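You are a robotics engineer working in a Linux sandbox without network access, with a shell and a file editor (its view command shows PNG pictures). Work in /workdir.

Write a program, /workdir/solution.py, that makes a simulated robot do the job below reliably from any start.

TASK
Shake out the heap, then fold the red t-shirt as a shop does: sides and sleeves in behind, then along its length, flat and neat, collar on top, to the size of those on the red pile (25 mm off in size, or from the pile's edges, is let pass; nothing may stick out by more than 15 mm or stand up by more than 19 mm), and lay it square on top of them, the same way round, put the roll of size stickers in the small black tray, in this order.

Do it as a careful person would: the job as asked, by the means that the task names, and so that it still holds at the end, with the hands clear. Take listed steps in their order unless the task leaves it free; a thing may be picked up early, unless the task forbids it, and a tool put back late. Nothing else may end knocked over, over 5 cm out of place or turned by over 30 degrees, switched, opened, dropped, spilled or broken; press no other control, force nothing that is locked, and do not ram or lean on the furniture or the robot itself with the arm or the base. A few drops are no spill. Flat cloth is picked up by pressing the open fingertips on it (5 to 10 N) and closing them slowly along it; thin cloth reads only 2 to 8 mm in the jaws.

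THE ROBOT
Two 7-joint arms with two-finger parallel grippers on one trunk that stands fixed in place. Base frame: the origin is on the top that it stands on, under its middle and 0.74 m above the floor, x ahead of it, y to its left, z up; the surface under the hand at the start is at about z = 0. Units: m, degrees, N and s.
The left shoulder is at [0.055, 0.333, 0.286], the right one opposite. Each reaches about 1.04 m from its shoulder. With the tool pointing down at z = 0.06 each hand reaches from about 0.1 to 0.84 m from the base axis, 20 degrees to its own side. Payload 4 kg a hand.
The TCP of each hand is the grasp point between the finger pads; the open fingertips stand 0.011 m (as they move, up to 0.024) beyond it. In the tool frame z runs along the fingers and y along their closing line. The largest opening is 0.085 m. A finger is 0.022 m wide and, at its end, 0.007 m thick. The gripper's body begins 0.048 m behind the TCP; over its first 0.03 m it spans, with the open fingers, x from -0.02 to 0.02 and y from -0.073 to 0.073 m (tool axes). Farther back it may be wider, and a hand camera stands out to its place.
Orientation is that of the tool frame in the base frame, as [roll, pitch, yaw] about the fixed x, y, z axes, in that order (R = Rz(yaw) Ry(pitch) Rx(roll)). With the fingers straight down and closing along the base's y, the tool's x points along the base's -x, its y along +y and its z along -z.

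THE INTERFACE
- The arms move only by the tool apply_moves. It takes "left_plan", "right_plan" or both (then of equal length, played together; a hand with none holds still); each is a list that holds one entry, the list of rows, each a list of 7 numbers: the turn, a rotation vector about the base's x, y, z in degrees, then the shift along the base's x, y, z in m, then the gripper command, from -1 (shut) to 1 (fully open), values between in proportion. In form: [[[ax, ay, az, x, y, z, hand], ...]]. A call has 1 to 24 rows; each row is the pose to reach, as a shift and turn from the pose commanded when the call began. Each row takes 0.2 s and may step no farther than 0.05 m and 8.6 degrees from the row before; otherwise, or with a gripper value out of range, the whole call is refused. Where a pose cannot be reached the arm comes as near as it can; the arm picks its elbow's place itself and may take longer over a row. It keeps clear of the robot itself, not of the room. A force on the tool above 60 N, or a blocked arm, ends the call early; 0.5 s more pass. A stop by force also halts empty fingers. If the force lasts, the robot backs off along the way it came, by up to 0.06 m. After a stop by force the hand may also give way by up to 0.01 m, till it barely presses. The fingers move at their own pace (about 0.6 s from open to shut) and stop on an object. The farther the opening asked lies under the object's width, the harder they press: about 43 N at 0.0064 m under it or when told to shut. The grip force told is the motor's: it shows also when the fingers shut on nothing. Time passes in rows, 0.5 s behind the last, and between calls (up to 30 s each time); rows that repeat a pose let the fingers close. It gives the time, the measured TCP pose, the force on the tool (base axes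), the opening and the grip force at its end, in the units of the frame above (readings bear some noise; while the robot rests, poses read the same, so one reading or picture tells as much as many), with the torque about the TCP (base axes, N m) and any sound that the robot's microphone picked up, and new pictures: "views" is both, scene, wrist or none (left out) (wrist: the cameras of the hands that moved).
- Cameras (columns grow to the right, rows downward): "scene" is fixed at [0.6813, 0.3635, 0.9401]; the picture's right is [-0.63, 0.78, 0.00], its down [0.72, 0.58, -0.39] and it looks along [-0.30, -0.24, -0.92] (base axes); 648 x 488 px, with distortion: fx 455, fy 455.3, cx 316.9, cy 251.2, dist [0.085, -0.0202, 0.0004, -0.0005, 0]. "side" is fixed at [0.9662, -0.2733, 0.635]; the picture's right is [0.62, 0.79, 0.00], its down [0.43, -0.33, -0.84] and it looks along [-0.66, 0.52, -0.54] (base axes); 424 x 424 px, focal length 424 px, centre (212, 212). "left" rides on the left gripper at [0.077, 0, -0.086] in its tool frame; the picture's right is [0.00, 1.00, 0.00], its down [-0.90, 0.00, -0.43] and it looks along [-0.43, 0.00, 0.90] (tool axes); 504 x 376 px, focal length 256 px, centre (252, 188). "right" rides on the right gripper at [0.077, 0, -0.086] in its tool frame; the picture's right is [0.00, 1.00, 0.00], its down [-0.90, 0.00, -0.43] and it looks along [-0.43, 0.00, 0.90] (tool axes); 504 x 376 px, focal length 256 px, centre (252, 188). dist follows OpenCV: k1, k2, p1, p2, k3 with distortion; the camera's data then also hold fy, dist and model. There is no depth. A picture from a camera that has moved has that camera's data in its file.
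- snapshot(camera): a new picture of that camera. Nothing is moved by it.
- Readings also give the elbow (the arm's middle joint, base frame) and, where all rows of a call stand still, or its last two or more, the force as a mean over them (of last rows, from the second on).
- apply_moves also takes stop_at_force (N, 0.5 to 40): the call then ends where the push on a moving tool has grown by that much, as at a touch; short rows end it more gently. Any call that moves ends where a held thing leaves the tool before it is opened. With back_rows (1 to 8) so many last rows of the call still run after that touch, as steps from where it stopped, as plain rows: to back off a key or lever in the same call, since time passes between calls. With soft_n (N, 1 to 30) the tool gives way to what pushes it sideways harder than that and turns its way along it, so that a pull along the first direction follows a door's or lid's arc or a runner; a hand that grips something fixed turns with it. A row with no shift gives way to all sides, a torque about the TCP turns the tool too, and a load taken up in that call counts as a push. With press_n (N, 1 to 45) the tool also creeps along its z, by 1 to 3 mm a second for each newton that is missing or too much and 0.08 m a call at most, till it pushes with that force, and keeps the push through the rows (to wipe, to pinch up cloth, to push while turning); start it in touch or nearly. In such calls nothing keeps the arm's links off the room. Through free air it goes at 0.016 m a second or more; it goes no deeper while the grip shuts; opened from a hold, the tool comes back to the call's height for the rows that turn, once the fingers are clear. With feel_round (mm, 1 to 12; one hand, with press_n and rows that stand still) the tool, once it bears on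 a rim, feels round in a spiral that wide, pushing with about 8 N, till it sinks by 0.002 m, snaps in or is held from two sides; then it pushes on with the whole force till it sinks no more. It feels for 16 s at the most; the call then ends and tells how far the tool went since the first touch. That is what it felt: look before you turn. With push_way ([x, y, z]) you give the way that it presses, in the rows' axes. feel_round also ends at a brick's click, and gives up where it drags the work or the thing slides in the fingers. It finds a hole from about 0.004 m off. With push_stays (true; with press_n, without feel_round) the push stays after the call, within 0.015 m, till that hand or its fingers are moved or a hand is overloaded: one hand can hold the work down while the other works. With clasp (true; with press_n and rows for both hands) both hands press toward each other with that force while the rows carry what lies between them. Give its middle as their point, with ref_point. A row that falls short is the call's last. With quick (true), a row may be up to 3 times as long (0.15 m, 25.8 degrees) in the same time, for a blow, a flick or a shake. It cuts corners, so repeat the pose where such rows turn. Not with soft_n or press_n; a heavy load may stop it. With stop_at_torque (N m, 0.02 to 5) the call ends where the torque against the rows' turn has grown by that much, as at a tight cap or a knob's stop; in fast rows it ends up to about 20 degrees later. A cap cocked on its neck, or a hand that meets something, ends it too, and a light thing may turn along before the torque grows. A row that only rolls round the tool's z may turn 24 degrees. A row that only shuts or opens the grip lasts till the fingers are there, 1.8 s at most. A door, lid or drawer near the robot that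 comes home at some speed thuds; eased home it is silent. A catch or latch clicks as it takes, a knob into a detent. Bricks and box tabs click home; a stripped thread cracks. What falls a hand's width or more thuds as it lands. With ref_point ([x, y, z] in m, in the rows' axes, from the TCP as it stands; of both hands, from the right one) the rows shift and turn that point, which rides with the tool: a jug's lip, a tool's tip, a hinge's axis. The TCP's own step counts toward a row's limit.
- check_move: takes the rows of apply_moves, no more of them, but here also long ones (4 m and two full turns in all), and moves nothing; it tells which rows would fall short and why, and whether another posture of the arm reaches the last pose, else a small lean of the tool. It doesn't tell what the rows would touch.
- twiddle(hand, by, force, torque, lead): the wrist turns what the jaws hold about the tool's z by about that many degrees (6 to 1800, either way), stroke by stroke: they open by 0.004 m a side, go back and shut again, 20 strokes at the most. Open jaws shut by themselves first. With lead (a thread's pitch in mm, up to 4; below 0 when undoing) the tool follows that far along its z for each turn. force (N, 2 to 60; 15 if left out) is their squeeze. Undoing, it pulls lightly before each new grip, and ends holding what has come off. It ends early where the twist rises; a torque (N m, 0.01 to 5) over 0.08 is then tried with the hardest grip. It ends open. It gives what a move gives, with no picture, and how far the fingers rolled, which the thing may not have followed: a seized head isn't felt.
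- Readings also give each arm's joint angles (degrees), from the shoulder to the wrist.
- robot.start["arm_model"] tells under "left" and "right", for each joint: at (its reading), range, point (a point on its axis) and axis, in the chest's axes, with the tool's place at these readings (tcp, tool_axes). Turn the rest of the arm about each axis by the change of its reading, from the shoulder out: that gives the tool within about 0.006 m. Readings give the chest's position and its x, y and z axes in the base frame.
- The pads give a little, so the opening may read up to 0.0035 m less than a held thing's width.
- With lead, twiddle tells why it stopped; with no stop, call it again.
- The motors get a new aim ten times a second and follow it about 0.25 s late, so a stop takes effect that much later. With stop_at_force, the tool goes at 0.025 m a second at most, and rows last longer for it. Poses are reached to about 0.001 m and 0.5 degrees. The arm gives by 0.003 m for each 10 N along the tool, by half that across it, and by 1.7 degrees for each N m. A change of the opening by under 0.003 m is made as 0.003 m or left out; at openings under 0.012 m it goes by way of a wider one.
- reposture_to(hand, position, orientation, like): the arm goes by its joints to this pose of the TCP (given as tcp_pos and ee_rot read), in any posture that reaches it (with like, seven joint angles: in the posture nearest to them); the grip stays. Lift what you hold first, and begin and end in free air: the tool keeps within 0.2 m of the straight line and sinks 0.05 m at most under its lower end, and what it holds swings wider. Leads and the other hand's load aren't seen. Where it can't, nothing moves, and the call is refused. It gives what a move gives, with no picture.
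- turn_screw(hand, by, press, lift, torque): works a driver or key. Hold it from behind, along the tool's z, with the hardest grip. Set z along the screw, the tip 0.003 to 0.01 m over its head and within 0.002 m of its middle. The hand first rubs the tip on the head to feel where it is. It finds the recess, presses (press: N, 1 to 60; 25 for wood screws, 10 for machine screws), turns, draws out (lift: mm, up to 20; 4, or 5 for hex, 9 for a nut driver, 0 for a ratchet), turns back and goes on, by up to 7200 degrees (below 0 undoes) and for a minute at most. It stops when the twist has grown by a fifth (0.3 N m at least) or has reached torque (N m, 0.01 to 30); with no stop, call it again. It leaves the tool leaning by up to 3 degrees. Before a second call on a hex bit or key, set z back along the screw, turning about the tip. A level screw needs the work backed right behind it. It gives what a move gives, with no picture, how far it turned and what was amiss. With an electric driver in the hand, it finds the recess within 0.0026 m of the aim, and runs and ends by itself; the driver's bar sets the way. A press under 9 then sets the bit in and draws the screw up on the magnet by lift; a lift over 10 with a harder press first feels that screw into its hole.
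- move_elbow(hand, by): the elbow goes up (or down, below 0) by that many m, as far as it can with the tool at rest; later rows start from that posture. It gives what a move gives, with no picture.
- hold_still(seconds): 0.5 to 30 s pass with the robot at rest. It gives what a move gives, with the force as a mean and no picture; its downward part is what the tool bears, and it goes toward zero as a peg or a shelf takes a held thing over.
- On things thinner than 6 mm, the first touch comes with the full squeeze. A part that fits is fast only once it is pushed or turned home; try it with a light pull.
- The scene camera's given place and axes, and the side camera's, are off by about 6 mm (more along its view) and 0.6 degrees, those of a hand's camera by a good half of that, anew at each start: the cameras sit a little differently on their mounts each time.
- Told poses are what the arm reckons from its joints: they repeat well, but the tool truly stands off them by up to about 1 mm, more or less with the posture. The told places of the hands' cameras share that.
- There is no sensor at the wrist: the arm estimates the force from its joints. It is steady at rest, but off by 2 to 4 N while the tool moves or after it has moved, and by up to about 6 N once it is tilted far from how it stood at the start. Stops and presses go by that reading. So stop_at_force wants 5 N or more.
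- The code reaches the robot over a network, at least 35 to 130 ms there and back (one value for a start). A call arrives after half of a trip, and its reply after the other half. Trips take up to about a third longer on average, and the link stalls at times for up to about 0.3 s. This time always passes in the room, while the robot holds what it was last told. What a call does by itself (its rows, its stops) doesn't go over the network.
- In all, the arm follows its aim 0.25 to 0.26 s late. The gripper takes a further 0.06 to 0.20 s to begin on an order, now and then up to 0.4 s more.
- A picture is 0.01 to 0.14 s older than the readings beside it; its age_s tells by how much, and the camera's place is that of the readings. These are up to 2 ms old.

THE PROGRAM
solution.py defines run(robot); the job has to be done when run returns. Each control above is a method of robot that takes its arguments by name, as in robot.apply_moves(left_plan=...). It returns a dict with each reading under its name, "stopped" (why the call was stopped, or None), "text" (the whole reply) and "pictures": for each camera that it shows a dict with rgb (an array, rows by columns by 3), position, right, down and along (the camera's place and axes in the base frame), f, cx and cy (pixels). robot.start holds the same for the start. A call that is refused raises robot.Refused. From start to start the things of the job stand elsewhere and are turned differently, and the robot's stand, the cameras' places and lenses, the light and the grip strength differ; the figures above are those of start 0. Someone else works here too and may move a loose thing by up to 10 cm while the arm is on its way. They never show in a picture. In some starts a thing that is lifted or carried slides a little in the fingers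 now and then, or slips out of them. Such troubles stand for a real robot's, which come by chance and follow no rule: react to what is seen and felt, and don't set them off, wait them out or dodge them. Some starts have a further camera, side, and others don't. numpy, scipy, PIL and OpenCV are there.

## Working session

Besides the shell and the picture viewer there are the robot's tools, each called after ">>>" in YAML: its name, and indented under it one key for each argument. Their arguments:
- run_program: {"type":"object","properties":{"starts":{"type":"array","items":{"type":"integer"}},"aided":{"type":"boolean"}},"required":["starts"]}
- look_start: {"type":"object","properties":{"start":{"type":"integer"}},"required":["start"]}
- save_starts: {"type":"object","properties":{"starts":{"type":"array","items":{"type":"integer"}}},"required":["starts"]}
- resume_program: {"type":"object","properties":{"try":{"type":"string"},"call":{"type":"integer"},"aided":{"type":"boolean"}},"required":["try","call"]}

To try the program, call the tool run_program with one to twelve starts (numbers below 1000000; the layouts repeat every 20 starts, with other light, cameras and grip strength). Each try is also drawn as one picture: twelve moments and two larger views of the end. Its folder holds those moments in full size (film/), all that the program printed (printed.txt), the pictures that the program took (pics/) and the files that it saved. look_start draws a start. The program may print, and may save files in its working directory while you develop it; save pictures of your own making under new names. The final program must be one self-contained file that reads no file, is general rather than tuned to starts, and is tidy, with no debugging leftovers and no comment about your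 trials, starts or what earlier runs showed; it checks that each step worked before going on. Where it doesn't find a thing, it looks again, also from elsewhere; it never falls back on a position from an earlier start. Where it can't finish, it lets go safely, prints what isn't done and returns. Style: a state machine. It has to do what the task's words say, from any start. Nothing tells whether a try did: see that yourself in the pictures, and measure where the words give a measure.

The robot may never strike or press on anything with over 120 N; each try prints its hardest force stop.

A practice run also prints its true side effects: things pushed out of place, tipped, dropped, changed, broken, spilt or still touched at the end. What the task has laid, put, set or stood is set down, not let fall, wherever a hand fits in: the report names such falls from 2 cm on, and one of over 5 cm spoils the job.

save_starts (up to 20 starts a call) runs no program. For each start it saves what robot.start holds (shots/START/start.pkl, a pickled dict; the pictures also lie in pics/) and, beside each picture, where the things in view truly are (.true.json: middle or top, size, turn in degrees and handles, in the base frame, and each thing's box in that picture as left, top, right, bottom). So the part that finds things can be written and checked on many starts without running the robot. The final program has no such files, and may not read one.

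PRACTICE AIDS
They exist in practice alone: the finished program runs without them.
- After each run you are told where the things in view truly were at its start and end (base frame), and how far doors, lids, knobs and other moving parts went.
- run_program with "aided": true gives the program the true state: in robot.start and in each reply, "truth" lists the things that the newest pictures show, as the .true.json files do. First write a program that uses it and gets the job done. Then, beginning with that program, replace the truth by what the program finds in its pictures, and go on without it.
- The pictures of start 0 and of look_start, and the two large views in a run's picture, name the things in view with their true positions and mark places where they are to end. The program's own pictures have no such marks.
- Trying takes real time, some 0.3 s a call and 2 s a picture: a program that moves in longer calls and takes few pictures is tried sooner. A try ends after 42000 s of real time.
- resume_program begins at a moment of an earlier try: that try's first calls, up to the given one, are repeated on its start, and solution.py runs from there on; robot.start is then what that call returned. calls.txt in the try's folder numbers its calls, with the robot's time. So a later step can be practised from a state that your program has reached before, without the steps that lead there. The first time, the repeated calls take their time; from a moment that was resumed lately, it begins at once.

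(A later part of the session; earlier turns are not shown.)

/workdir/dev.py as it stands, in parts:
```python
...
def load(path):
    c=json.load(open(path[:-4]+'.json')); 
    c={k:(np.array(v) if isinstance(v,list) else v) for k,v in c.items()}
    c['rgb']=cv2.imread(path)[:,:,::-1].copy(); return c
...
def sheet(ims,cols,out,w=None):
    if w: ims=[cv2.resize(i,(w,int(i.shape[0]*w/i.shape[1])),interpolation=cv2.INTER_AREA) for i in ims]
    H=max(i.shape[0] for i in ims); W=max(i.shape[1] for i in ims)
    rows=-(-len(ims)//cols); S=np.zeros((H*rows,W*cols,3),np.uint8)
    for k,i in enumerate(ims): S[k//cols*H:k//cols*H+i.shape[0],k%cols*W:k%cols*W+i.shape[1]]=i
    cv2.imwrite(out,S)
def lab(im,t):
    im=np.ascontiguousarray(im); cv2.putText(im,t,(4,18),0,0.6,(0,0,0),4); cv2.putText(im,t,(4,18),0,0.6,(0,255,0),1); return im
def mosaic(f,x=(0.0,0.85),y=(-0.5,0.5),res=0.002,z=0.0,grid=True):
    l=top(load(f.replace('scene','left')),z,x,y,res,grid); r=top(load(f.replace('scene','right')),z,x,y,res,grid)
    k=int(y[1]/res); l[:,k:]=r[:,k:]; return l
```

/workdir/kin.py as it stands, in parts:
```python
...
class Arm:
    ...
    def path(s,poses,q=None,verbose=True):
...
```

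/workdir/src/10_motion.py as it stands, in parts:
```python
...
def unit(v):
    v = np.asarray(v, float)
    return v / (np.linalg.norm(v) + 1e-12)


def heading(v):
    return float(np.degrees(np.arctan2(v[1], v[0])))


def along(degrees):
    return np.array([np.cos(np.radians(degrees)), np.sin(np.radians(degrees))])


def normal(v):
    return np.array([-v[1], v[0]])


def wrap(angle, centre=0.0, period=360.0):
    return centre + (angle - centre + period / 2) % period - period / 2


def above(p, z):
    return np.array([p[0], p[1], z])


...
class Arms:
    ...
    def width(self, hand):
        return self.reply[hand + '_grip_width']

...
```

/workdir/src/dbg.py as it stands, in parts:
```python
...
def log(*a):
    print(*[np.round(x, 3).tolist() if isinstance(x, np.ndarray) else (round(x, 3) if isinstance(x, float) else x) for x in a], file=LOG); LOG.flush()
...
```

View /workdir/tmp/a.png

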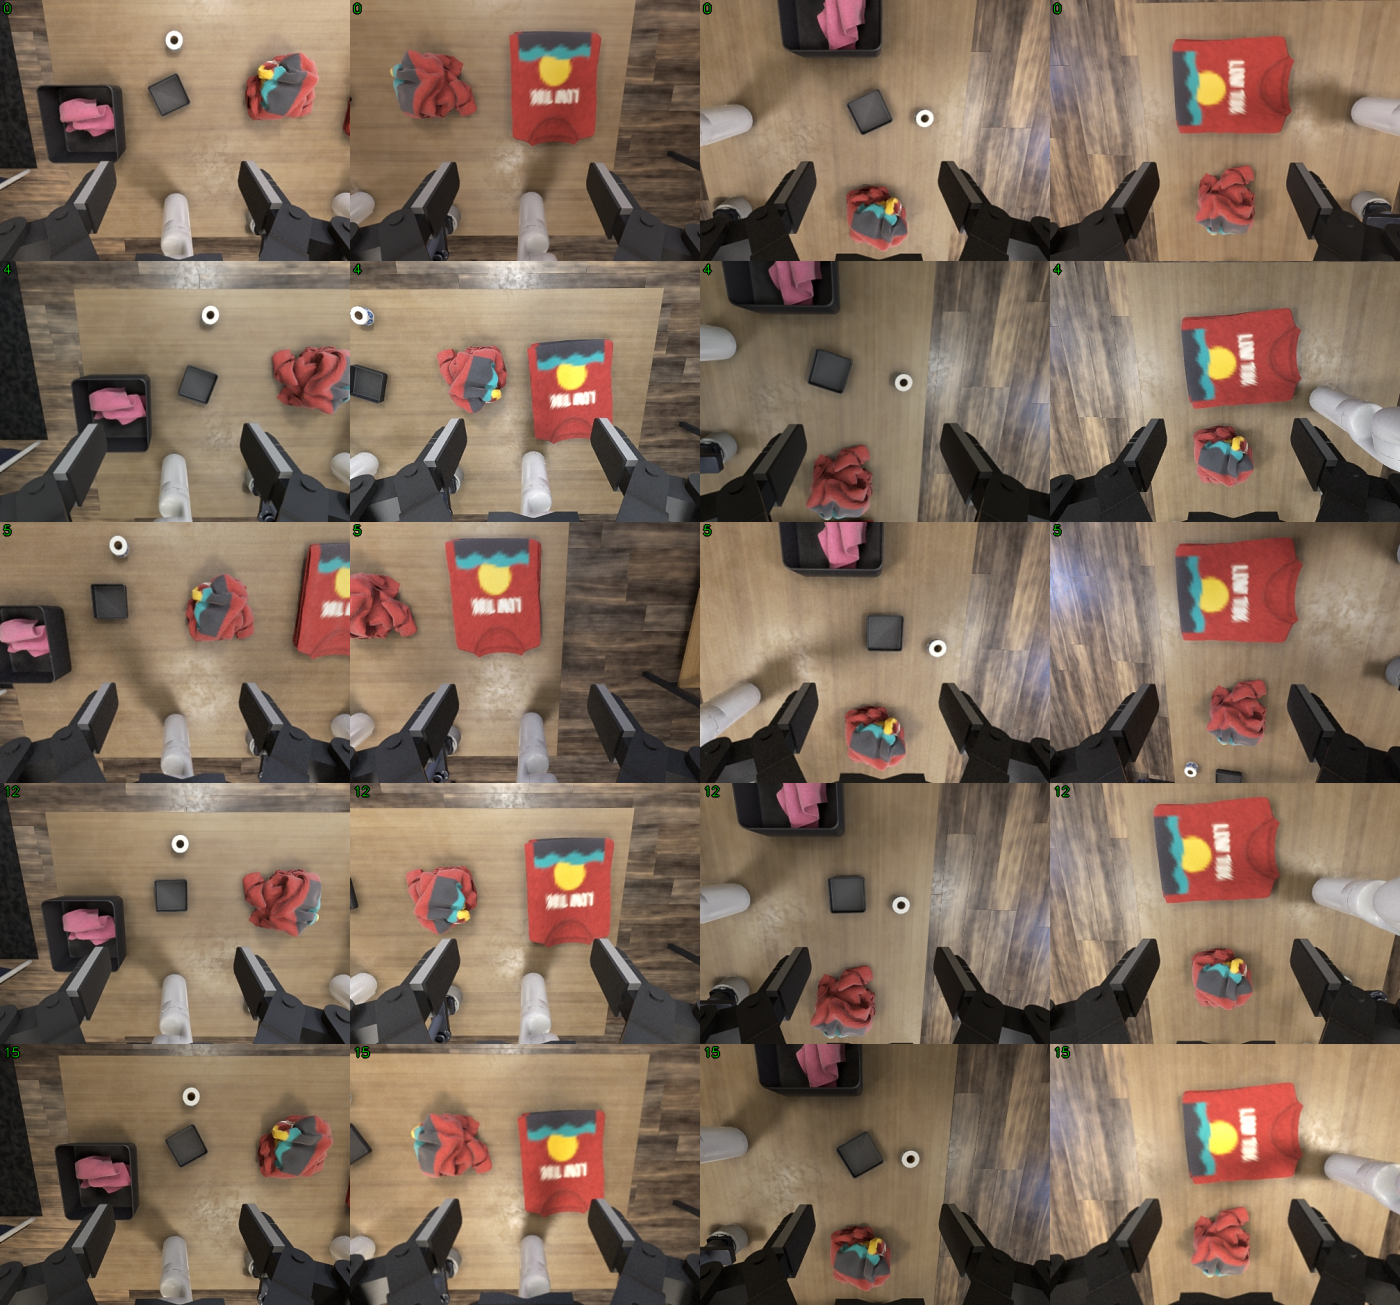

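```bash
cd /workdir; cat > src/20_vision.py <<'EOF'


# ---------------------------------------------------------------- seeing

CELL = 0.0025
GRID_X, GRID_Y = np.meshgrid(np.arange(0.0, 1.0, CELL), np.arange(-0.85, 1.05, CELL), indexing='ij')
GRID = np.stack([GRID_X, GRID_Y], -1)
PILE_TOP, TRAY_SIZE, TRAY_TOP, ROLL_SIZE, ROLL_TOP, BASKET_TOP = 0.039, 0.11, 0.025, 0.052, 0.028, 0.10


def cells(points):
    """Row and column of places on the table, as fractions."""
    return (np.asarray(points)[..., :2] - GRID[0, 0]) / CELL


def sample(layer, points):
    at = np.moveaxis(cells(points), -1, 0)
    return ndimage.map_coordinates(layer.astype(np.float32, copy=False), at, order=1, mode='nearest')


def disc(radius):
    n = 2 * int(round(radius / CELL)) + 1
    return cv2.getStructuringElement(cv2.MORPH_ELLIPSE, (n, n))


def morph(mask, operation, radius):
    return cv2.morphologyEx(mask.astype(np.uint8), operation, disc(radius)) > 0


def polygon(points):
    mask = np.zeros(GRID_X.shape, np.uint8)
    cv2.fillPoly(mask, [np.round(cells(points)[:, ::-1]).astype(np.int32)], 1)
    return mask > 0


def blobs(mask, least_area):
    """The connected parts of a mask, largest first."""
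    count, labels, stats, _ = cv2.connectedComponentsWithStats(mask.astype(np.uint8))
    order = sorted(range(1, count), key=lambda i: -stats[i, 4])
    return [labels == i for i in order if stats[i, 4] * CELL ** 2 >= least_area]


def outline(mask):
    found, _ = cv2.findContours(mask.astype(np.uint8), cv2.RETR_EXTERNAL, cv2.CHAIN_APPROX_NONE)
    return np.vstack(found)[:, 0, ::-1] * CELL + GRID[0, 0] if found else np.zeros((0, 2))


def filled(mask):
    found, _ = cv2.findContours(mask.astype(np.uint8), cv2.RETR_EXTERNAL, cv2.CHAIN_APPROX_SIMPLE)
    return cv2.drawContours(np.zeros(mask.shape, np.uint8), found, -1, 1, -1) > 0


def area(mask):
    return float(mask.sum()) * CELL ** 2


class View:
    """One picture of a hand's camera, its colours told against the table's."""

    def __init__(self, picture, gap):
        self.origin = np.array(picture['position'], float)
        self.axes = np.array([picture['right'], picture['down'], picture['along']], float)
        self.focal, self.middle = picture['f'], np.array([picture['cx'], picture['cy']], float)
        rgb = cv2.GaussianBlur(np.asarray(picture['rgb'], np.float32), (0, 0), 0.6) + 6
        row, column = np.indices(rgb.shape[:2])
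        ahead, aside = (row - self.middle[1]) / self.focal, np.abs(column - self.middle[0]) / self.focal
        clear = (ahead < 0.09) | ((gap > 0.08) & ((ahead < 0.14) | ((aside < 0.3) & (ahead < 0.62))))
        tone = self.tones(rgb)
        wood = clear & (np.abs(tone[..., 0] - 0.2) < 0.2) & (np.abs(tone[..., 1] - 0.35) < 0.22) & (rgb[..., 1] > 60)
        table = np.median(rgb[wood], axis=0) if wood.sum() > 500 else np.array([160.0, 130.0, 95.0])
        self.image = np.dstack([rgb / table, clear]).astype(np.float32)

    @staticmethod
    def tones(rgb):
        """Red over green, green over blue, and brightness, as logarithms."""
        r, g, b = np.moveaxis(np.log(np.maximum(rgb, 1e-3)), -1, 0)
        return np.stack([r - g, g - b, g], -1)

    def pixels(self, points):
        local = (np.asarray(points) - self.origin) @ self.axes.T
        return self.middle + self.focal * local[..., :2] / np.maximum(local[..., 2:], 1e-3)

    def shadow(self, points, z=0.0):
        """Where points in the air seem to lie on the level z."""
        rays = np.asarray(points) - self.origin
        return (self.origin + rays * ((z - self.origin[2]) / np.minimum(rays[:, 2], -0.01))[:, None])[:, :2]

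    def hide(self, points, radius=0.0):
        """Blind the view to all that the hull of these points covers."""
        depth = (np.asarray(points) - self.origin) @ self.axes[2]
        front = depth > 0.03
        rim = np.array([along(a) for a in range(0, 360, 45)])
        spots = self.pixels(np.asarray(points)[front])[:, None] + (self.focal * radius / depth[front])[:, None, None] * rim
        if front.any():
            clear = np.ascontiguousarray(self.image[..., 3])
            cv2.fillConvexPoly(clear, cv2.convexHull(np.clip(spots, -5000, 5000).reshape(-1, 2).astype(np.int32)), 0)
            self.image[..., 3] = clear

    def plan(self, z=0.0):
        """The picture as it looks from straight above, if all in it lay at the level z."""
        at = self.pixels(np.dstack([GRID, np.full(GRID_X.shape, z)])).astype(np.float32)
        image = cv2.remap(self.image, at[..., 0], at[..., 1], cv2.INTER_LINEAR)
        slant = np.linalg.norm(GRID - self.origin[:2], axis=-1) / (self.origin[2] - z)
        return Plan(image[..., :3], (image[..., 3] > 0.99) & (slant < 1.6), slant)


class Plan:
    """A map of the table: which cells are seen, and their kinds of colour."""

    def __init__(self, colour, seen, slant):
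        self.colour, self.seen, self.slant = colour, seen, slant
        warm, yellow, light = np.moveaxis(View.tones(colour), -1, 0)
        self.red = seen & (warm > 0.33) & (yellow < 0.25)
        self.yellow = seen & (yellow > 0.4) & (light > -0.3)
        self.teal = seen & (warm < -0.5)
        grey = seen & (warm < 0.2) & (warm + yellow < -0.3)
        self.dark = grey & (light < -0.15) & ~self.teal
        self.white = grey & (light > 0.12) & ~self.teal

    @staticmethod
    def merge(plans):
        """Each cell from the view that sees it most nearly from above."""
        slants = np.array([np.where(p.seen, p.slant, np.inf) for p in plans])
        colour = np.take_along_axis(np.array([p.colour for p in plans]), slants.argmin(0)[None, ..., None], 0)[0]
        return Plan(colour, np.isfinite(slants.min(0)), slants.min(0))

    def cloth(self):
        """All that is red shirt, with its print."""
        red = morph(self.red, cv2.MORPH_OPEN, CELL)
        near = cv2.distanceTransform((~red).astype(np.uint8), cv2.DIST_L2, 3) * CELL < 0.12
        inked = (self.yellow | self.teal | self.dark) & near
        parts = blobs(morph(red | inked, cv2.MORPH_CLOSE, 0.005), 0.0004)
        return filled(sum((p for p in parts if area(p & red) > 0.15 * area(p)), np.zeros(red.shape, int)) > 0)


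class Box:
    """A rectangle on the table: its middle, the way from its collar to its foot, its length and width."""

    def __init__(self, middle, way, length, width):
        self.middle, self.way, self.length, self.width = np.asarray(middle), np.asarray(way), length, width

    @staticmethod
    def around(mask, way):
        """The rectangle that a mask fills, its length as near to way as can be."""
        points = GRID[mask]
        turn = cv2.minAreaRect(outline(mask).astype(np.float32))[2]
        way = along(wrap(turn, heading(way), 90))
        frame = np.array([way, normal(way)])
        low, high = np.percentile(points @ frame.T, [0.3, 99.7], axis=0)
        return Box((low + high) / 2 @ frame, way, *(high - low + CELL))

    def at(self, down, across):
        return self.middle + down * self.way + across * normal(self.way)

    def local(self, points):
        return (np.asarray(points) - self.middle) @ np.array([self.way, normal(self.way)]).T

    def corners(self, margin=0.0):
        return np.array([self.at(a * (self.length / 2 + margin), b * (self.width / 2 + margin))
                         for a, b in ((-1, -1), (-1, 1), (1, 1), (1, -1))])
EOF
cat > src/30_things.py <<'EOF'


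def find_roll(view):
    """The middle of the white ring with its dark core."""
    plan = view.plan(ROLL_TOP)
    blue = np.where(plan.seen, np.log(np.maximum(plan.colour[..., 2], 1e-3)), 0).astype(np.float32)
    radius = np.hypot(*(np.indices((37, 37)) - 18)) * CELL

    def mean(layer, inner, outer):
        ring = ((radius >= inner) & (radius <= outer)).astype(np.float32)
        return cv2.filter2D(layer, -1, ring / ring.sum())

    ring = mean(blue, 0.015, 0.024)
    spread = np.sqrt(np.maximum(mean(blue ** 2, 0.015, 0.024) - ring ** 2, 0))
    score = np.minimum(ring - mean(blue, 0, 0.009), ring - mean(blue, 0.034, 0.043)) - spread
    score[(mean(plan.seen.astype(np.float32), 0, 0.03) < 0.98) | (ring < 0.15)] = 0
    best = np.unravel_index(score.argmax(), score.shape)
    if score[best] < 0.2:
        return None
    near = (np.linalg.norm(GRID - GRID[best], axis=-1) < 0.012) & (score > 0.7 * score[best])
    return GRID[near].mean(0)


def find_tray(view):
    plan = view.plan(TRAY_TOP - 0.005)
    for part in blobs(filled(morph(plan.dark, cv2.MORPH_CLOSE, 0.005)), 0.006):
        part = morph(part, cv2.MORPH_OPEN, 0.01)
        if part.any() and plan.seen[morph(part, cv2.MORPH_DILATE, 0.005)].all():
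            box = Box.around(part, [1, 0])
            square = abs(box.length - TRAY_SIZE - 0.004) < 0.014 and abs(box.width - TRAY_SIZE - 0.004) < 0.014
            if square and area(part) > 0.85 * box.length * box.width:
                return box
    return None


def find_basket(view, tray):
    """The basket's corner nearest to the work: its far and its right edge."""
    foot, rim = (filled(morph(view.plan(z).dark, cv2.MORPH_OPEN, 0.005)) for z in (0.0, BASKET_TOP))
    beyond = (GRID_Y > tray.middle[1] - 0.05) & (GRID_X > 0.15) & (GRID_X < tray.middle[0] + 0.2)
    parts = blobs(foot & rim & beyond & ~polygon(tray.corners(0.015)), 0.002)
    if not parts:
        return None
    points = GRID[parts[0]]
    right = np.percentile(points[:, 1], 0.5)
    return np.array([np.percentile(points[points[:, 1] < right + 0.08, 0], 99.5), right])


def find_table_edge(view):
    """How far ahead the table ends: the first line across the view at which the colour jumps."""
    plan = view.plan(0.0)
    tones = cv2.blur(View.tones(plan.colour), (9, 1))
    jump = np.linalg.norm(tones[4:] - tones[:-4], axis=-1)
    usable = plan.seen[4:] & plan.seen[:-4] & (np.abs(GRID_Y[4:] - view.origin[1]) < 0.3)
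    level = np.array([np.percentile(j[u], 35) if u.sum() > 60 else 0 for j, u in zip(jump, usable)])
    level[GRID_X[4:, 0] < 0.5] = 0
    if level.max() < 0.06:
        return None
    first = int(np.argmax(level > max(0.06, 0.3 * level.max())))
    return GRID_X[first + 2 + level[first:first + 5].argmax(), 0]


def find_pile(view, z=PILE_TOP):
    """The folded shirts: a red rectangle whose lettering lies between its sun and its collar."""
    plan = view.plan(z)
    for part in blobs(morph(plan.cloth(), cv2.MORPH_OPEN, 0.01), 0.06):
        inner = morph(part, cv2.MORPH_ERODE, 0.02)
        sun, letters = blobs(plan.yellow & inner, 0.002), plan.white & inner
        if sun and area(letters) > 0.0005:
            box = Box.around(part, GRID[sun[0]].mean(0) - GRID[letters].mean(0))
            box.whole = plan.seen[morph(part, cv2.MORPH_DILATE, 0.005)].all()
            if area(part) > 0.8 * box.length * box.width:
                return box
    return None
EOF
cat > tmp/t6.py <<'EOF'
import sys,time,re,ast; sys.path.insert(0,'/workdir')
from dev import *
exec(''.join(open('/workdir/src/'+f).read() for f in ('10_motion.py','20_vision.py','30_things.py')))
r3=lambda v: None if v is None else np.round(v,3).tolist()
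for s in [0,1,3,4,5,6,9,11,12,14,15,18]:
    pic=lambda h,k: View(load(sorted(glob.glob(f'/workdir/runs/005_start{s}/pics/*_{h}.png'))[k]),0.085)
    L=[ast.literal_eval(l) for l in open(f'/workdir/runs/005_start{s}/log.txt') if l[0]=='{']
    T,R,B=L[0],L[1],L[2]; P=[t for t in L if 'folded' in t.get('name','')]
    out=[s]
    for k in (1,2):
        v=pic('left',k); r=find_roll(v); t=find_tray(v); b=find_basket(v,t) if t else None
        mm=lambda a,b: None if a is None else np.round((a-b)*1000).astype(int).tolist()
        out+=['|',mm(r,R['centre'][:2]),t and (mm(t.middle,T['centre'][:2]),round(wrap(heading(t.way)-T['yaw'],0,90))),mm(b,np.array(B['centre'][:2])+[0.11,-0.12])]
    e=find_table_edge(pic('left',2)); out+=['edge',e and round(e-B['centre'][0],3)]
    for k in (1,2):
        p=find_pile(pic('right',k)); out+=['pile',p and (r3(p.middle),round(heading(p.way),1),r3([p.length,p.width]),int(p.whole))]
    print(*out,[(t['centre'],t['yaw']) for t in P][:1])
EOF
time python tmp/t6.py
```

```text
0 | [-1, -1] None None | [2, -2] None None edge 0.117 pile None pile None []
1 | [3, 2] ([2, 3], 1) [-118, 223] | [0, 5] ([-1, 6], 0) None edge 0.382 pile None pile ([0.538, -0.311], -2.2, [0.339, 0.271], 1) []
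3 | [-1, 1] ([-2, 3], 0) [-10, 272] | [-2, -1] ([-4, 2], 0) None edge 0.113 pile None pile None []
4 | [7, 4] ([2, 5], 1) [75, 422] | [-3, 1] ([-7, 4], 1) None edge 0.38 pile ([0.355, -0.456], 4.8, [0.343, 0.272], 0) pile None []
5 | [-1, -3] ([-3, -3], 0) None | [2, -1] None None edge 0.382 pile ([0.528, -0.212], 1.2, [0.345, 0.279], 1) pile None []
6 | [-1, -5] ([-3, -3], 0) [-92, 272] | [7, -3] ([4, -1], 0) None edge 0.122 pile None pile None []
9 | [0, -2] ([-1, 0], 0) [-118, 177] | [0, -1] ([-2, 3], 0) [-175, 43] edge 0.117 pile None pile None []
11 | [-2, -4] ([-5, -1], 1) None | [2, -6] None None edge 0.383 pile ([0.392, -0.46], -3.9, [0.346, 0.276], 0) pile None []
12 | [-1, 2] ([-1, 5], 0) [-25, 275] | [-3, -1] None None edge 0.38 pile ([0.422, -0.441], 3.1, [0.345, 0.275], 0) pile None []
14 | [-1, 1] ([-4, 3], -1) [128, 415] | [1, -2] None None edge 0.385 pile None pile None []
15 | [4, -1] ([2, 0], 1) None | [-1, 1] ([-2, 1], 0) None edge 0.38 pile ([0.394, -0.426], 4.3, [0.343, 0.273], 0) pile ([0.386, -0.437], 4.0, [0.343, 0.274], 1) []
18 | [-2, -2] None None | [1, 0] None None edge 0.385 pile None pile None []
real	0m9.464s
user	0m9.354s
sys	0m0.635s
```

```bash
cd /workdir; cat > vis.py <<'EOF'
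import sys,time,re,ast,warnings; warnings.simplefilter('ignore')
from dev import *
for f in sorted(glob.glob('/workdir/src/[1-4]*.py')): exec(open(f).read())
def classes(plan):
    im=np.clip(plan.colour*[150,125,95],0,255).astype(np.uint8); c=im.copy()//2
    for m,col in((plan.red,(255,0,0)),(plan.yellow,(255,255,0)),(plan.teal,(0,255,255)),(plan.dark,(0,0,255)),(plan.white,(255,255,255))): c[m]=col
    c[~plan.seen]//=3
    return im,c
def up(im,x=(0.0,1.0),y=(-0.85,1.05)):
    a=np.round(cells([[x[0],y[0]],[x[1],y[1]]])).astype(int); return np.ascontiguousarray(im[a[0,0]:a[1,0],a[0,1]:a[1,1]][::-1,::-1,::-1])
def pics(run,s,h): return sorted(glob.glob(f'/workdir/runs/{run:03d}_start{s}/pics/*_{h}.png'))
EOF
python - <<'EOF'
from vis import *
ims=[]
for s in (0,5,18):
    for h,y in (('left',(-0.2,0.9)),('right',(-0.85,0.25))):
        v=View(load(pics(5,s,h)[2]),0.085); p=v.plan(0.02); ims+=[up(classes(p)[1],y=y)]
        T=View.tones(p.colour)
        for n,pt in (('tray',[0.5,0.36]),('pile',[0.4,-0.3]),('band',[0.68,-0.35])): print(s,h,n,[round(float(sample(T[...,k],[pt])[0]),2) for k in range(3)],end=' ')
        print()
sheet(ims,3,'tmp/a.png')
EOF
```

```text
0 left tray [-0.14, -0.2, -0.36] 0 left pile [0.0, 0.0, -6.91] 0 left band [0.0, 0.0, -6.91] 
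0 right tray [0.0, 0.0, -6.91] 0 right pile [0.77, -0.13, -0.75] 0 right band [-0.06, -0.07, 0.13] 
5 left tray [0.02, -0.04, 0.03] 5 left pile [0.0, 0.0, -6.91] 5 left band [0.0, 0.0, -6.91] 
5 right tray [0.03, 0.03, -0.02] 5 right pile [0.73, -0.12, -0.7] 5 right band [0.73, -0.14, -0.64] 
18 left tray [-0.01, 0.01, 0.11] 18 left pile [0.0, 0.0, -6.91] 18 left band [0.0, 0.0, -6.91] 
18 right tray [0.0, 0.0, -6.91] 18 right pile [0.05, -0.04, -0.32] 18 right band [-0.08, -0.12, 0.18] 
```

View /workdir/tmp/a.png

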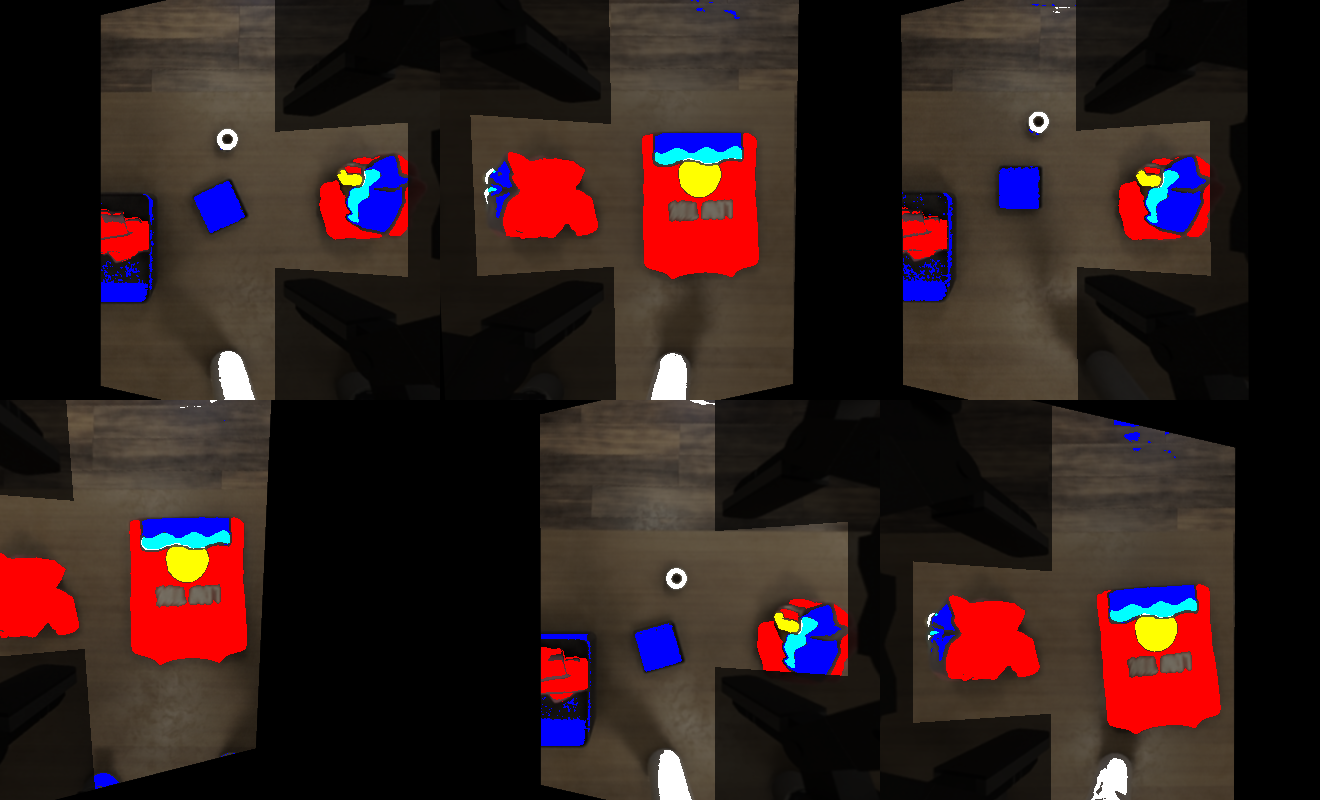

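```bash
cd /workdir; python - <<'EOF'
s=open('src/20_vision.py').read()
s=s.replace("""        self.dark = grey & (light < -0.15) & ~self.teal
        self.white = grey & (light > 0.12) & ~self.teal
""","""        self.dark = ((grey & (light < -0.1)) | (seen & (light < -1.05))) & ~self.teal & ~self.red
        self.white = seen & (colour[..., 2] > 1.3) & (colour[..., 0] > 1.0) & (yellow < 0)
""").replace("(warm + yellow < -0.3)","(warm + yellow < -0.24)")
open('src/20_vision.py','w').write(s)
s=open('src/30_things.py').read()
s=s.replace("    usable = plan.seen[4:] & plan.seen[:-4] &","    bare = plan.seen & ~morph(morph(plan.dark | plan.red, cv2.MORPH_OPEN, 0.005), cv2.MORPH_DILATE, 0.02)\n    usable = bare[4:] & bare[:-4] &")
s=s.replace("GRID_X[4:, 0] < 0.5]","GRID_X[4:, 0] < 0.56]")
s=s.replace("abs(box.length - TRAY_SIZE - 0.004) < 0.014 and abs(box.width - TRAY_SIZE - 0.004) < 0.014","abs(box.length - TRAY_SIZE) < 0.018 and abs(box.width - TRAY_SIZE) < 0.018")
open('src/30_things.py','w').write(s)
EOF
python tmp/t6.py; python - <<'EOF'
from vis import *
for s in (0,5,18,12):
    p=View(load(pics(5,s,'left')[2]),0.085).plan(0.02)
    for part in blobs(filled(morph(p.dark, cv2.MORPH_CLOSE, 0.005)), 0.006):
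        part = morph(part, cv2.MORPH_OPEN, 0.01); b=Box.around(part,[1,0]); print(s,b.middle,b.length,b.width,area(part)/b.length/b.width)
EOF
```

```text
0 | [-1, -1] ([-1, -1], 0) [3, 15] | [2, -2] ([1, -3], 0) [-120, 15] edge 0.382 pile ([0.49, -0.396], 1.8, [0.346, 0.276], 1) pile ([0.489, -0.401], 1.1, [0.344, 0.276], 1) []
1 | [3, 2] ([3, 2], 0) [7, 17] | [0, 5] ([0, 5], 0) [-122, 25] edge 0.382 pile None pile ([0.539, -0.312], -2.2, [0.341, 0.271], 1) []
3 | [-1, 1] ([-2, 2], 0) [5, 20] | [-2, -1] ([-3, 0], 0) [-122, 17] edge 0.38 pile ([0.484, -0.395], 11.3, [0.344, 0.273], 1) pile ([0.484, -0.4], 11.2, [0.343, 0.274], 1) []
4 | [7, 4] ([2, 4], 1) [5, 25] | [-3, 1] ([-8, 1], 1) [-117, 20] edge 0.38 pile ([0.355, -0.456], 4.9, [0.344, 0.272], 0) pile ([0.345, -0.465], 4.9, [0.342, 0.275], 1) []
5 | [-1, -3] ([-1, -3], 0) [-132, 12] | [2, -1] ([2, 1], 0) [-118, 20] edge 0.382 pile ([0.529, -0.212], 1.2, [0.347, 0.279], 1) pile ([0.524, -0.22], 1.7, [0.347, 0.278], 1) []
6 | [-1, -5] ([-2, -4], -1) [5, 15] | [7, -3] ([5, -2], 0) [-118, 17] edge 0.39 pile ([0.476, -0.41], -9.2, [0.349, 0.277], 1) pile ([0.471, -0.411], -9.1, [0.348, 0.279], 1) []
9 | [0, -2] ([-1, -1], 0) [7, 15] | [0, -1] ([-1, 2], 0) [-120, 20] edge 0.382 pile None pile ([0.541, -0.297], 14.8, [0.341, 0.272], 1) []
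11 | [-2, -4] ([-4, -2], 0) [0, 17] | [2, -6] ([-1, -4], -1) [-112, 15] edge 0.383 pile ([0.393, -0.46], -3.9, [0.347, 0.276], 0) pile None []
12 | [-1, 2] ([0, 4], -2) [3, 20] | [-3, -1] ([-2, 0], -2) [-110, 17] edge 0.38 pile ([0.422, -0.441], 3.1, [0.346, 0.275], 0) pile ([0.412, -0.452], 3.5, [0.348, 0.277], 1) []
14 | [-1, 1] ([-3, 2], -1) [138, 412] | [1, -2] ([-3, -1], 0) [-152, 20] edge 0.385 pile None pile None []
15 | [4, -1] ([3, -1], 0) [8, 17] | [-1, 1] ([-2, -1], 0) [-115, 15] edge 0.38 pile ([0.394, -0.426], 4.3, [0.344, 0.273], 0) pile ([0.386, -0.437], 4.0, [0.344, 0.274], 1) []
18 | [-2, -2] ([-1, 0], -1) [3, 15] | [1, 0] ([3, 2], 0) [-104, 17] edge 0.385 pile ([0.368, -0.437], 5.2, [0.342, 0.271], 0) pile ([0.356, -0.446], 5.6, [0.343, 0.274], 1) []
0 [0.3775 0.5775] 0.27249999999999996 0.13749999999999712 0.6005004170141912
0 [ 0.51267126 -0.06103946] 0.19239722661373465 0.09985032791244186 0.7580321673999829
0 [0.48211679 0.34832118] 0.10813950129214661 0.1069312444636493 0.9501887945007261
5 [0.3825  0.77875] 0.27249999999999996 0.12999999999999728 0.5765702187720658
5 [0.51068493 0.14349315] 0.1921546454038286 0.09964415197307325 0.7530518994474704
5 [0.53    0.54875] 0.10749999999999998 0.10499999999999782 0.9850498338870638
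18 [0.275      0.57949875] 0.28250000000000003 0.13350249999999725 0.585650760906846
18 [ 0.39930896 -0.04339387] 0.17100515621906648 0.10791258498793736 0.6939699643035098
18 [0.38104785 0.3517934 ] 0.10752508152643031 0.10531027048724775 0.9532171471726328
12 [0.26375 0.575  ] 0.29000000000000004 0.12749999999999734 0.5899256254225952
12 [0.41375 0.34125] 0.11000000000000004 0.10999999999999771 0.9442148760330773
```

```bash
cd /workdir; python - <<'EOF'
s=open('src/20_vision.py').read()
s+='''
    def edge(self, mask, seen, axis, sign, reach=0.05):
        """Where the mask ends along one side: rows of (place along that side, distance from the middle)."""
        half = np.array([self.length, self.width]) / 2
        places, depths = np.linspace(-0.8, 0.8, 25) * half[1 - axis], half[axis] + np.arange(-reach, reach, 0.001)
        local = np.zeros((len(places), len(depths), 2))
        local[..., axis], local[..., 1 - axis] = sign * depths, places[:, None]
        points = self.middle + local @ np.array([self.way, normal(self.way)])
        outside = sample(mask, points) < 0.5
        first = outside.argmax(1)
        good = (first > 0) & (sample(seen, points[np.arange(len(places)), np.minimum(first + 4, len(depths) - 1)]) > 0.9)
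        return np.c_[places, depths[first]][good]

    def fitted(self, mask, seen):
        """This box set on the mask's straight sides and foot and on its collar's peaks; None if they are not seen."""
        box = self
        for _ in range(3):
            edges = {(axis, sign): box.edge(mask, seen, axis, sign) for axis in (0, 1) for sign in (-1, 1)}
            if min(len(e) for e in edges.values()) < 6:
                return None
            slopes = [(1 if axis else -1) * sign * (e[6:, 1] - e[:-6, 1]) / (e[6:, 0] - e[:-6, 0])
                      for (axis, sign), e in edges.items() if (axis, sign) != (0, -1)]
            collar, foot = np.percentile(edges[0, -1][:, 1], 92), np.median(edges[0, 1][:, 1])
            right, left = np.median(edges[1, -1][:, 1]), np.median(edges[1, 1][:, 1])
            way = along(heading(box.way) + np.degrees(np.median(np.concatenate(slopes + [[0.0]]))))
            box = Box(box.at((foot - collar) / 2, (left - right) / 2), way, collar + foot, left + right)
        return box
'''
open('src/20_vision.py','w').write(s)
s=open('src/30_things.py').read()
i=s.index('def find_pile')
s=s[:i]+'''def find_print(plan, region=True):
    """The middle of the print's sun and the way to it from the lettering, which lies toward the collar."""
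    for sun in blobs(plan.yellow & region, 0.0025):
        middle = GRID[sun].mean(0)
        letters = plan.white & morph(plan.red, cv2.MORPH_CLOSE, 0.03) & (np.linalg.norm(GRID - middle, axis=-1) < 0.135)
        if area(letters) > 0.0006:
            return middle, unit(middle - GRID[letters].mean(0))
    return None


def find_pile(view):
    """The top one of the folded shirts."""
    plan = view.plan(PILE_TOP)
    found = find_print(plan)
    if found is None:
        return None
    return Box(found[0] - 0.075 * found[1], found[1], 0.36, 0.28).fitted(plan.cloth(), plan.seen)
'''
s=s.replace("""    foot, rim = (filled(morph(view.plan(z).dark, cv2.MORPH_OPEN, 0.005)) for z in (0.0, BASKET_TOP))
""","""    plan = view.plan(BASKET_TOP)
    solid = filled(morph(morph(plan.dark | plan.red, cv2.MORPH_CLOSE, 0.005), cv2.MORPH_OPEN, 0.005))
""").replace("""    beyond = (GRID_Y > tray.middle[1] - 0.05) & (GRID_X > 0.15) & (GRID_X < tray.middle[0] + 0.2)
    parts = blobs(foot & rim & beyond & ~polygon(tray.corners(0.015)), 0.002)
""","""    beyond = (GRID_Y > tray.middle[1] - 0.05) & (GRID_X > 0.15) & (GRID_X < tray.middle[0] + 0.2)
    rim = view.shadow([above(p, TRAY_TOP) for p in tray.corners(0.015)], BASKET_TOP)
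    parts = blobs(solid & beyond & ~polygon(rim), 0.01)
""")
open('src/30_things.py','w').write(s)
s=open('tmp/t6.py').read().replace(",int(p.whole)","")
open('tmp/t6.py','w').write(s)
EOF
python tmp/t6.py | cut -d'|' -f2- | sed 's/^[^|]*) //'
```

```text
[3, -15] | [2, -2] ([1, -3], 0) [5, -3] edge 0.382 pile ([0.488, -0.396], 0.4, [0.352, 0.273]) pile ([0.486, -0.401], 0.3, [0.351, 0.276]) []
[7, -30] | [0, 5] ([0, 5], 0) [7, 2] edge 0.382 pile None pile ([0.536, -0.311], -2.7, [0.349, 0.271]) []
[5, -10] | [-2, -1] ([-3, 0], 0) [3, 0] edge 0.38 pile ([0.482, -0.394], 10.5, [0.349, 0.27]) pile ([0.481, -0.4], 10.8, [0.349, 0.274]) []
[18, 7] | [-3, 1] ([-8, 1], 1) [13, 2] edge 0.38 pile ([0.351, -0.455], 4.1, [0.352, 0.268]) pile ([0.342, -0.465], 4.3, [0.349, 0.274]) []
[5, -50] | [2, -1] ([2, 1], 0) [10, 2] edge 0.382 pile ([0.526, -0.212], 0.7, [0.354, 0.278]) pile ([0.521, -0.22], 1.7, [0.353, 0.277]) []
[5, -15] | [7, -3] ([5, -2], 0) [10, 2] edge 0.39 pile ([0.473, -0.409], -10.1, [0.355, 0.276]) pile ([0.468, -0.411], -9.8, [0.354, 0.278]) []
[5, -30] | [0, -1] ([-1, 2], 0) [7, 2] edge 0.382 pile None pile ([0.539, -0.297], 15.0, [0.346, 0.272]) []
[8, -5] | [2, -6] ([-1, -4], -1) [13, 0] edge 0.383 pile ([0.388, -0.459], -4.6, [0.355, 0.275]) pile None []
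[18, -10] | [-3, -1] ([-2, 0], -2) [18, -3] edge 0.38 pile ([0.418, -0.44], 2.7, [0.354, 0.273]) pile ([0.409, -0.453], 2.5, [0.355, 0.276]) []
[15, 7] | [1, -2] ([-3, -1], 0) [18, 2] edge 0.385 pile None pile None []
[15, -5] | [-1, 1] ([-2, -1], 0) [13, -5] edge 0.38 pile ([0.39, -0.426], 4.2, [0.352, 0.272]) pile ([0.384, -0.437], 4.2, [0.351, 0.274]) []
[18, -15] | [1, 0] ([3, 2], 0) [23, 0] edge 0.385 pile ([0.364, -0.438], 4.8, [0.35, 0.27]) pile ([0.353, -0.446], 4.8, [0.348, 0.273]) []
```

```bash
cd /workdir; python - <<'EOF'
from vis import *
ims=[]
for s,k in ((11,2),(14,2),(14,1),(1,1)):
    v=View(load(pics(5,s,'right')[k]),0.085); p=v.plan(0.039); print(find_print(p)); a,b=classes(p); ims+=[up(a,x=(0.1,0.8),y=(-0.7,0.1)),up(b,x=(0.1,0.8),y=(-0.7,0.1))]
sheet(ims,4,'tmp/a.png')
EOF
```

```text
None
None
None
None
```

View /workdir/tmp/a.png

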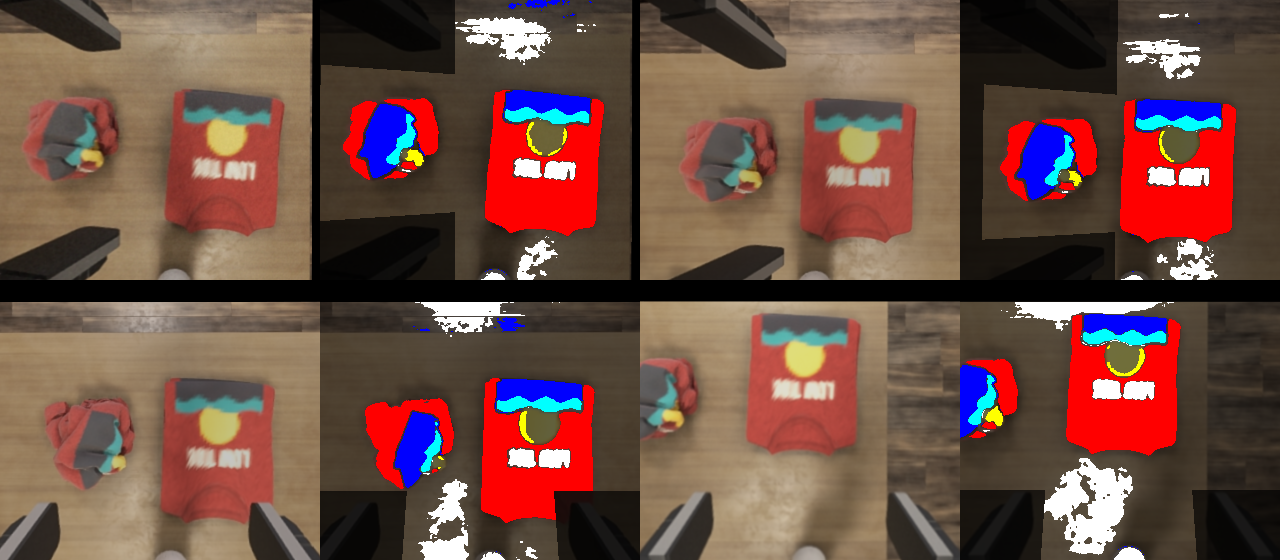

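```bash
cd /workdir; sed -i 's/self.yellow = seen \& (yellow > 0.4) \& (light > -0.3)/self.yellow = seen \& (((yellow > 0.4) \& (light > -0.3)) | ((yellow > 0.17) \& (light > 0.1)))/' src/20_vision.py; python tmp/t6.py | grep -c None; python -c "
from dev import *
L=['004_start0/pics/024','004_start6/pics/024','004_start6/pics/038','004_start13/pics/042']
ims=[lab(mosaic('runs/'+f+'_scene.png',x=(0.05,0.85),y=(-0.45,0.45),res=0.0025,grid=False),f[4:]) for f in L]
ims+=[cv2.resize(cv2.imread(f),(360,320)) for f in ['runs/004_start16/pics/020_side.png','runs/004_start16/pics/019_scene.png']]
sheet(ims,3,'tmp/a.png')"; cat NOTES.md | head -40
```

```text
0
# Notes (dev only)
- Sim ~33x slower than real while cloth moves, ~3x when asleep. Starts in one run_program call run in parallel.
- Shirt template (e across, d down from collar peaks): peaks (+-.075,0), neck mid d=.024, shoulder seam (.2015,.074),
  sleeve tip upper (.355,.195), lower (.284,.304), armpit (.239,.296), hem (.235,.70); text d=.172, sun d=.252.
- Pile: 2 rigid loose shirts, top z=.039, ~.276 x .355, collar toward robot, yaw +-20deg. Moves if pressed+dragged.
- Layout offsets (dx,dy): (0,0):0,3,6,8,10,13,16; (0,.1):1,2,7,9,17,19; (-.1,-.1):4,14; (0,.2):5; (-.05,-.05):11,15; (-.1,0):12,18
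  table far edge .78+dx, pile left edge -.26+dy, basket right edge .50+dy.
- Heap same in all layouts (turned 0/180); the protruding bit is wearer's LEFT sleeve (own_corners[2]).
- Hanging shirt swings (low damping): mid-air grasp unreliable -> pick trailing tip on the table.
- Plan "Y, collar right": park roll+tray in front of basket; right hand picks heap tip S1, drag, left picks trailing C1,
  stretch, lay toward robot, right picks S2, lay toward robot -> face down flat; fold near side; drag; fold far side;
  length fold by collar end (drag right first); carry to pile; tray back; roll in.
```

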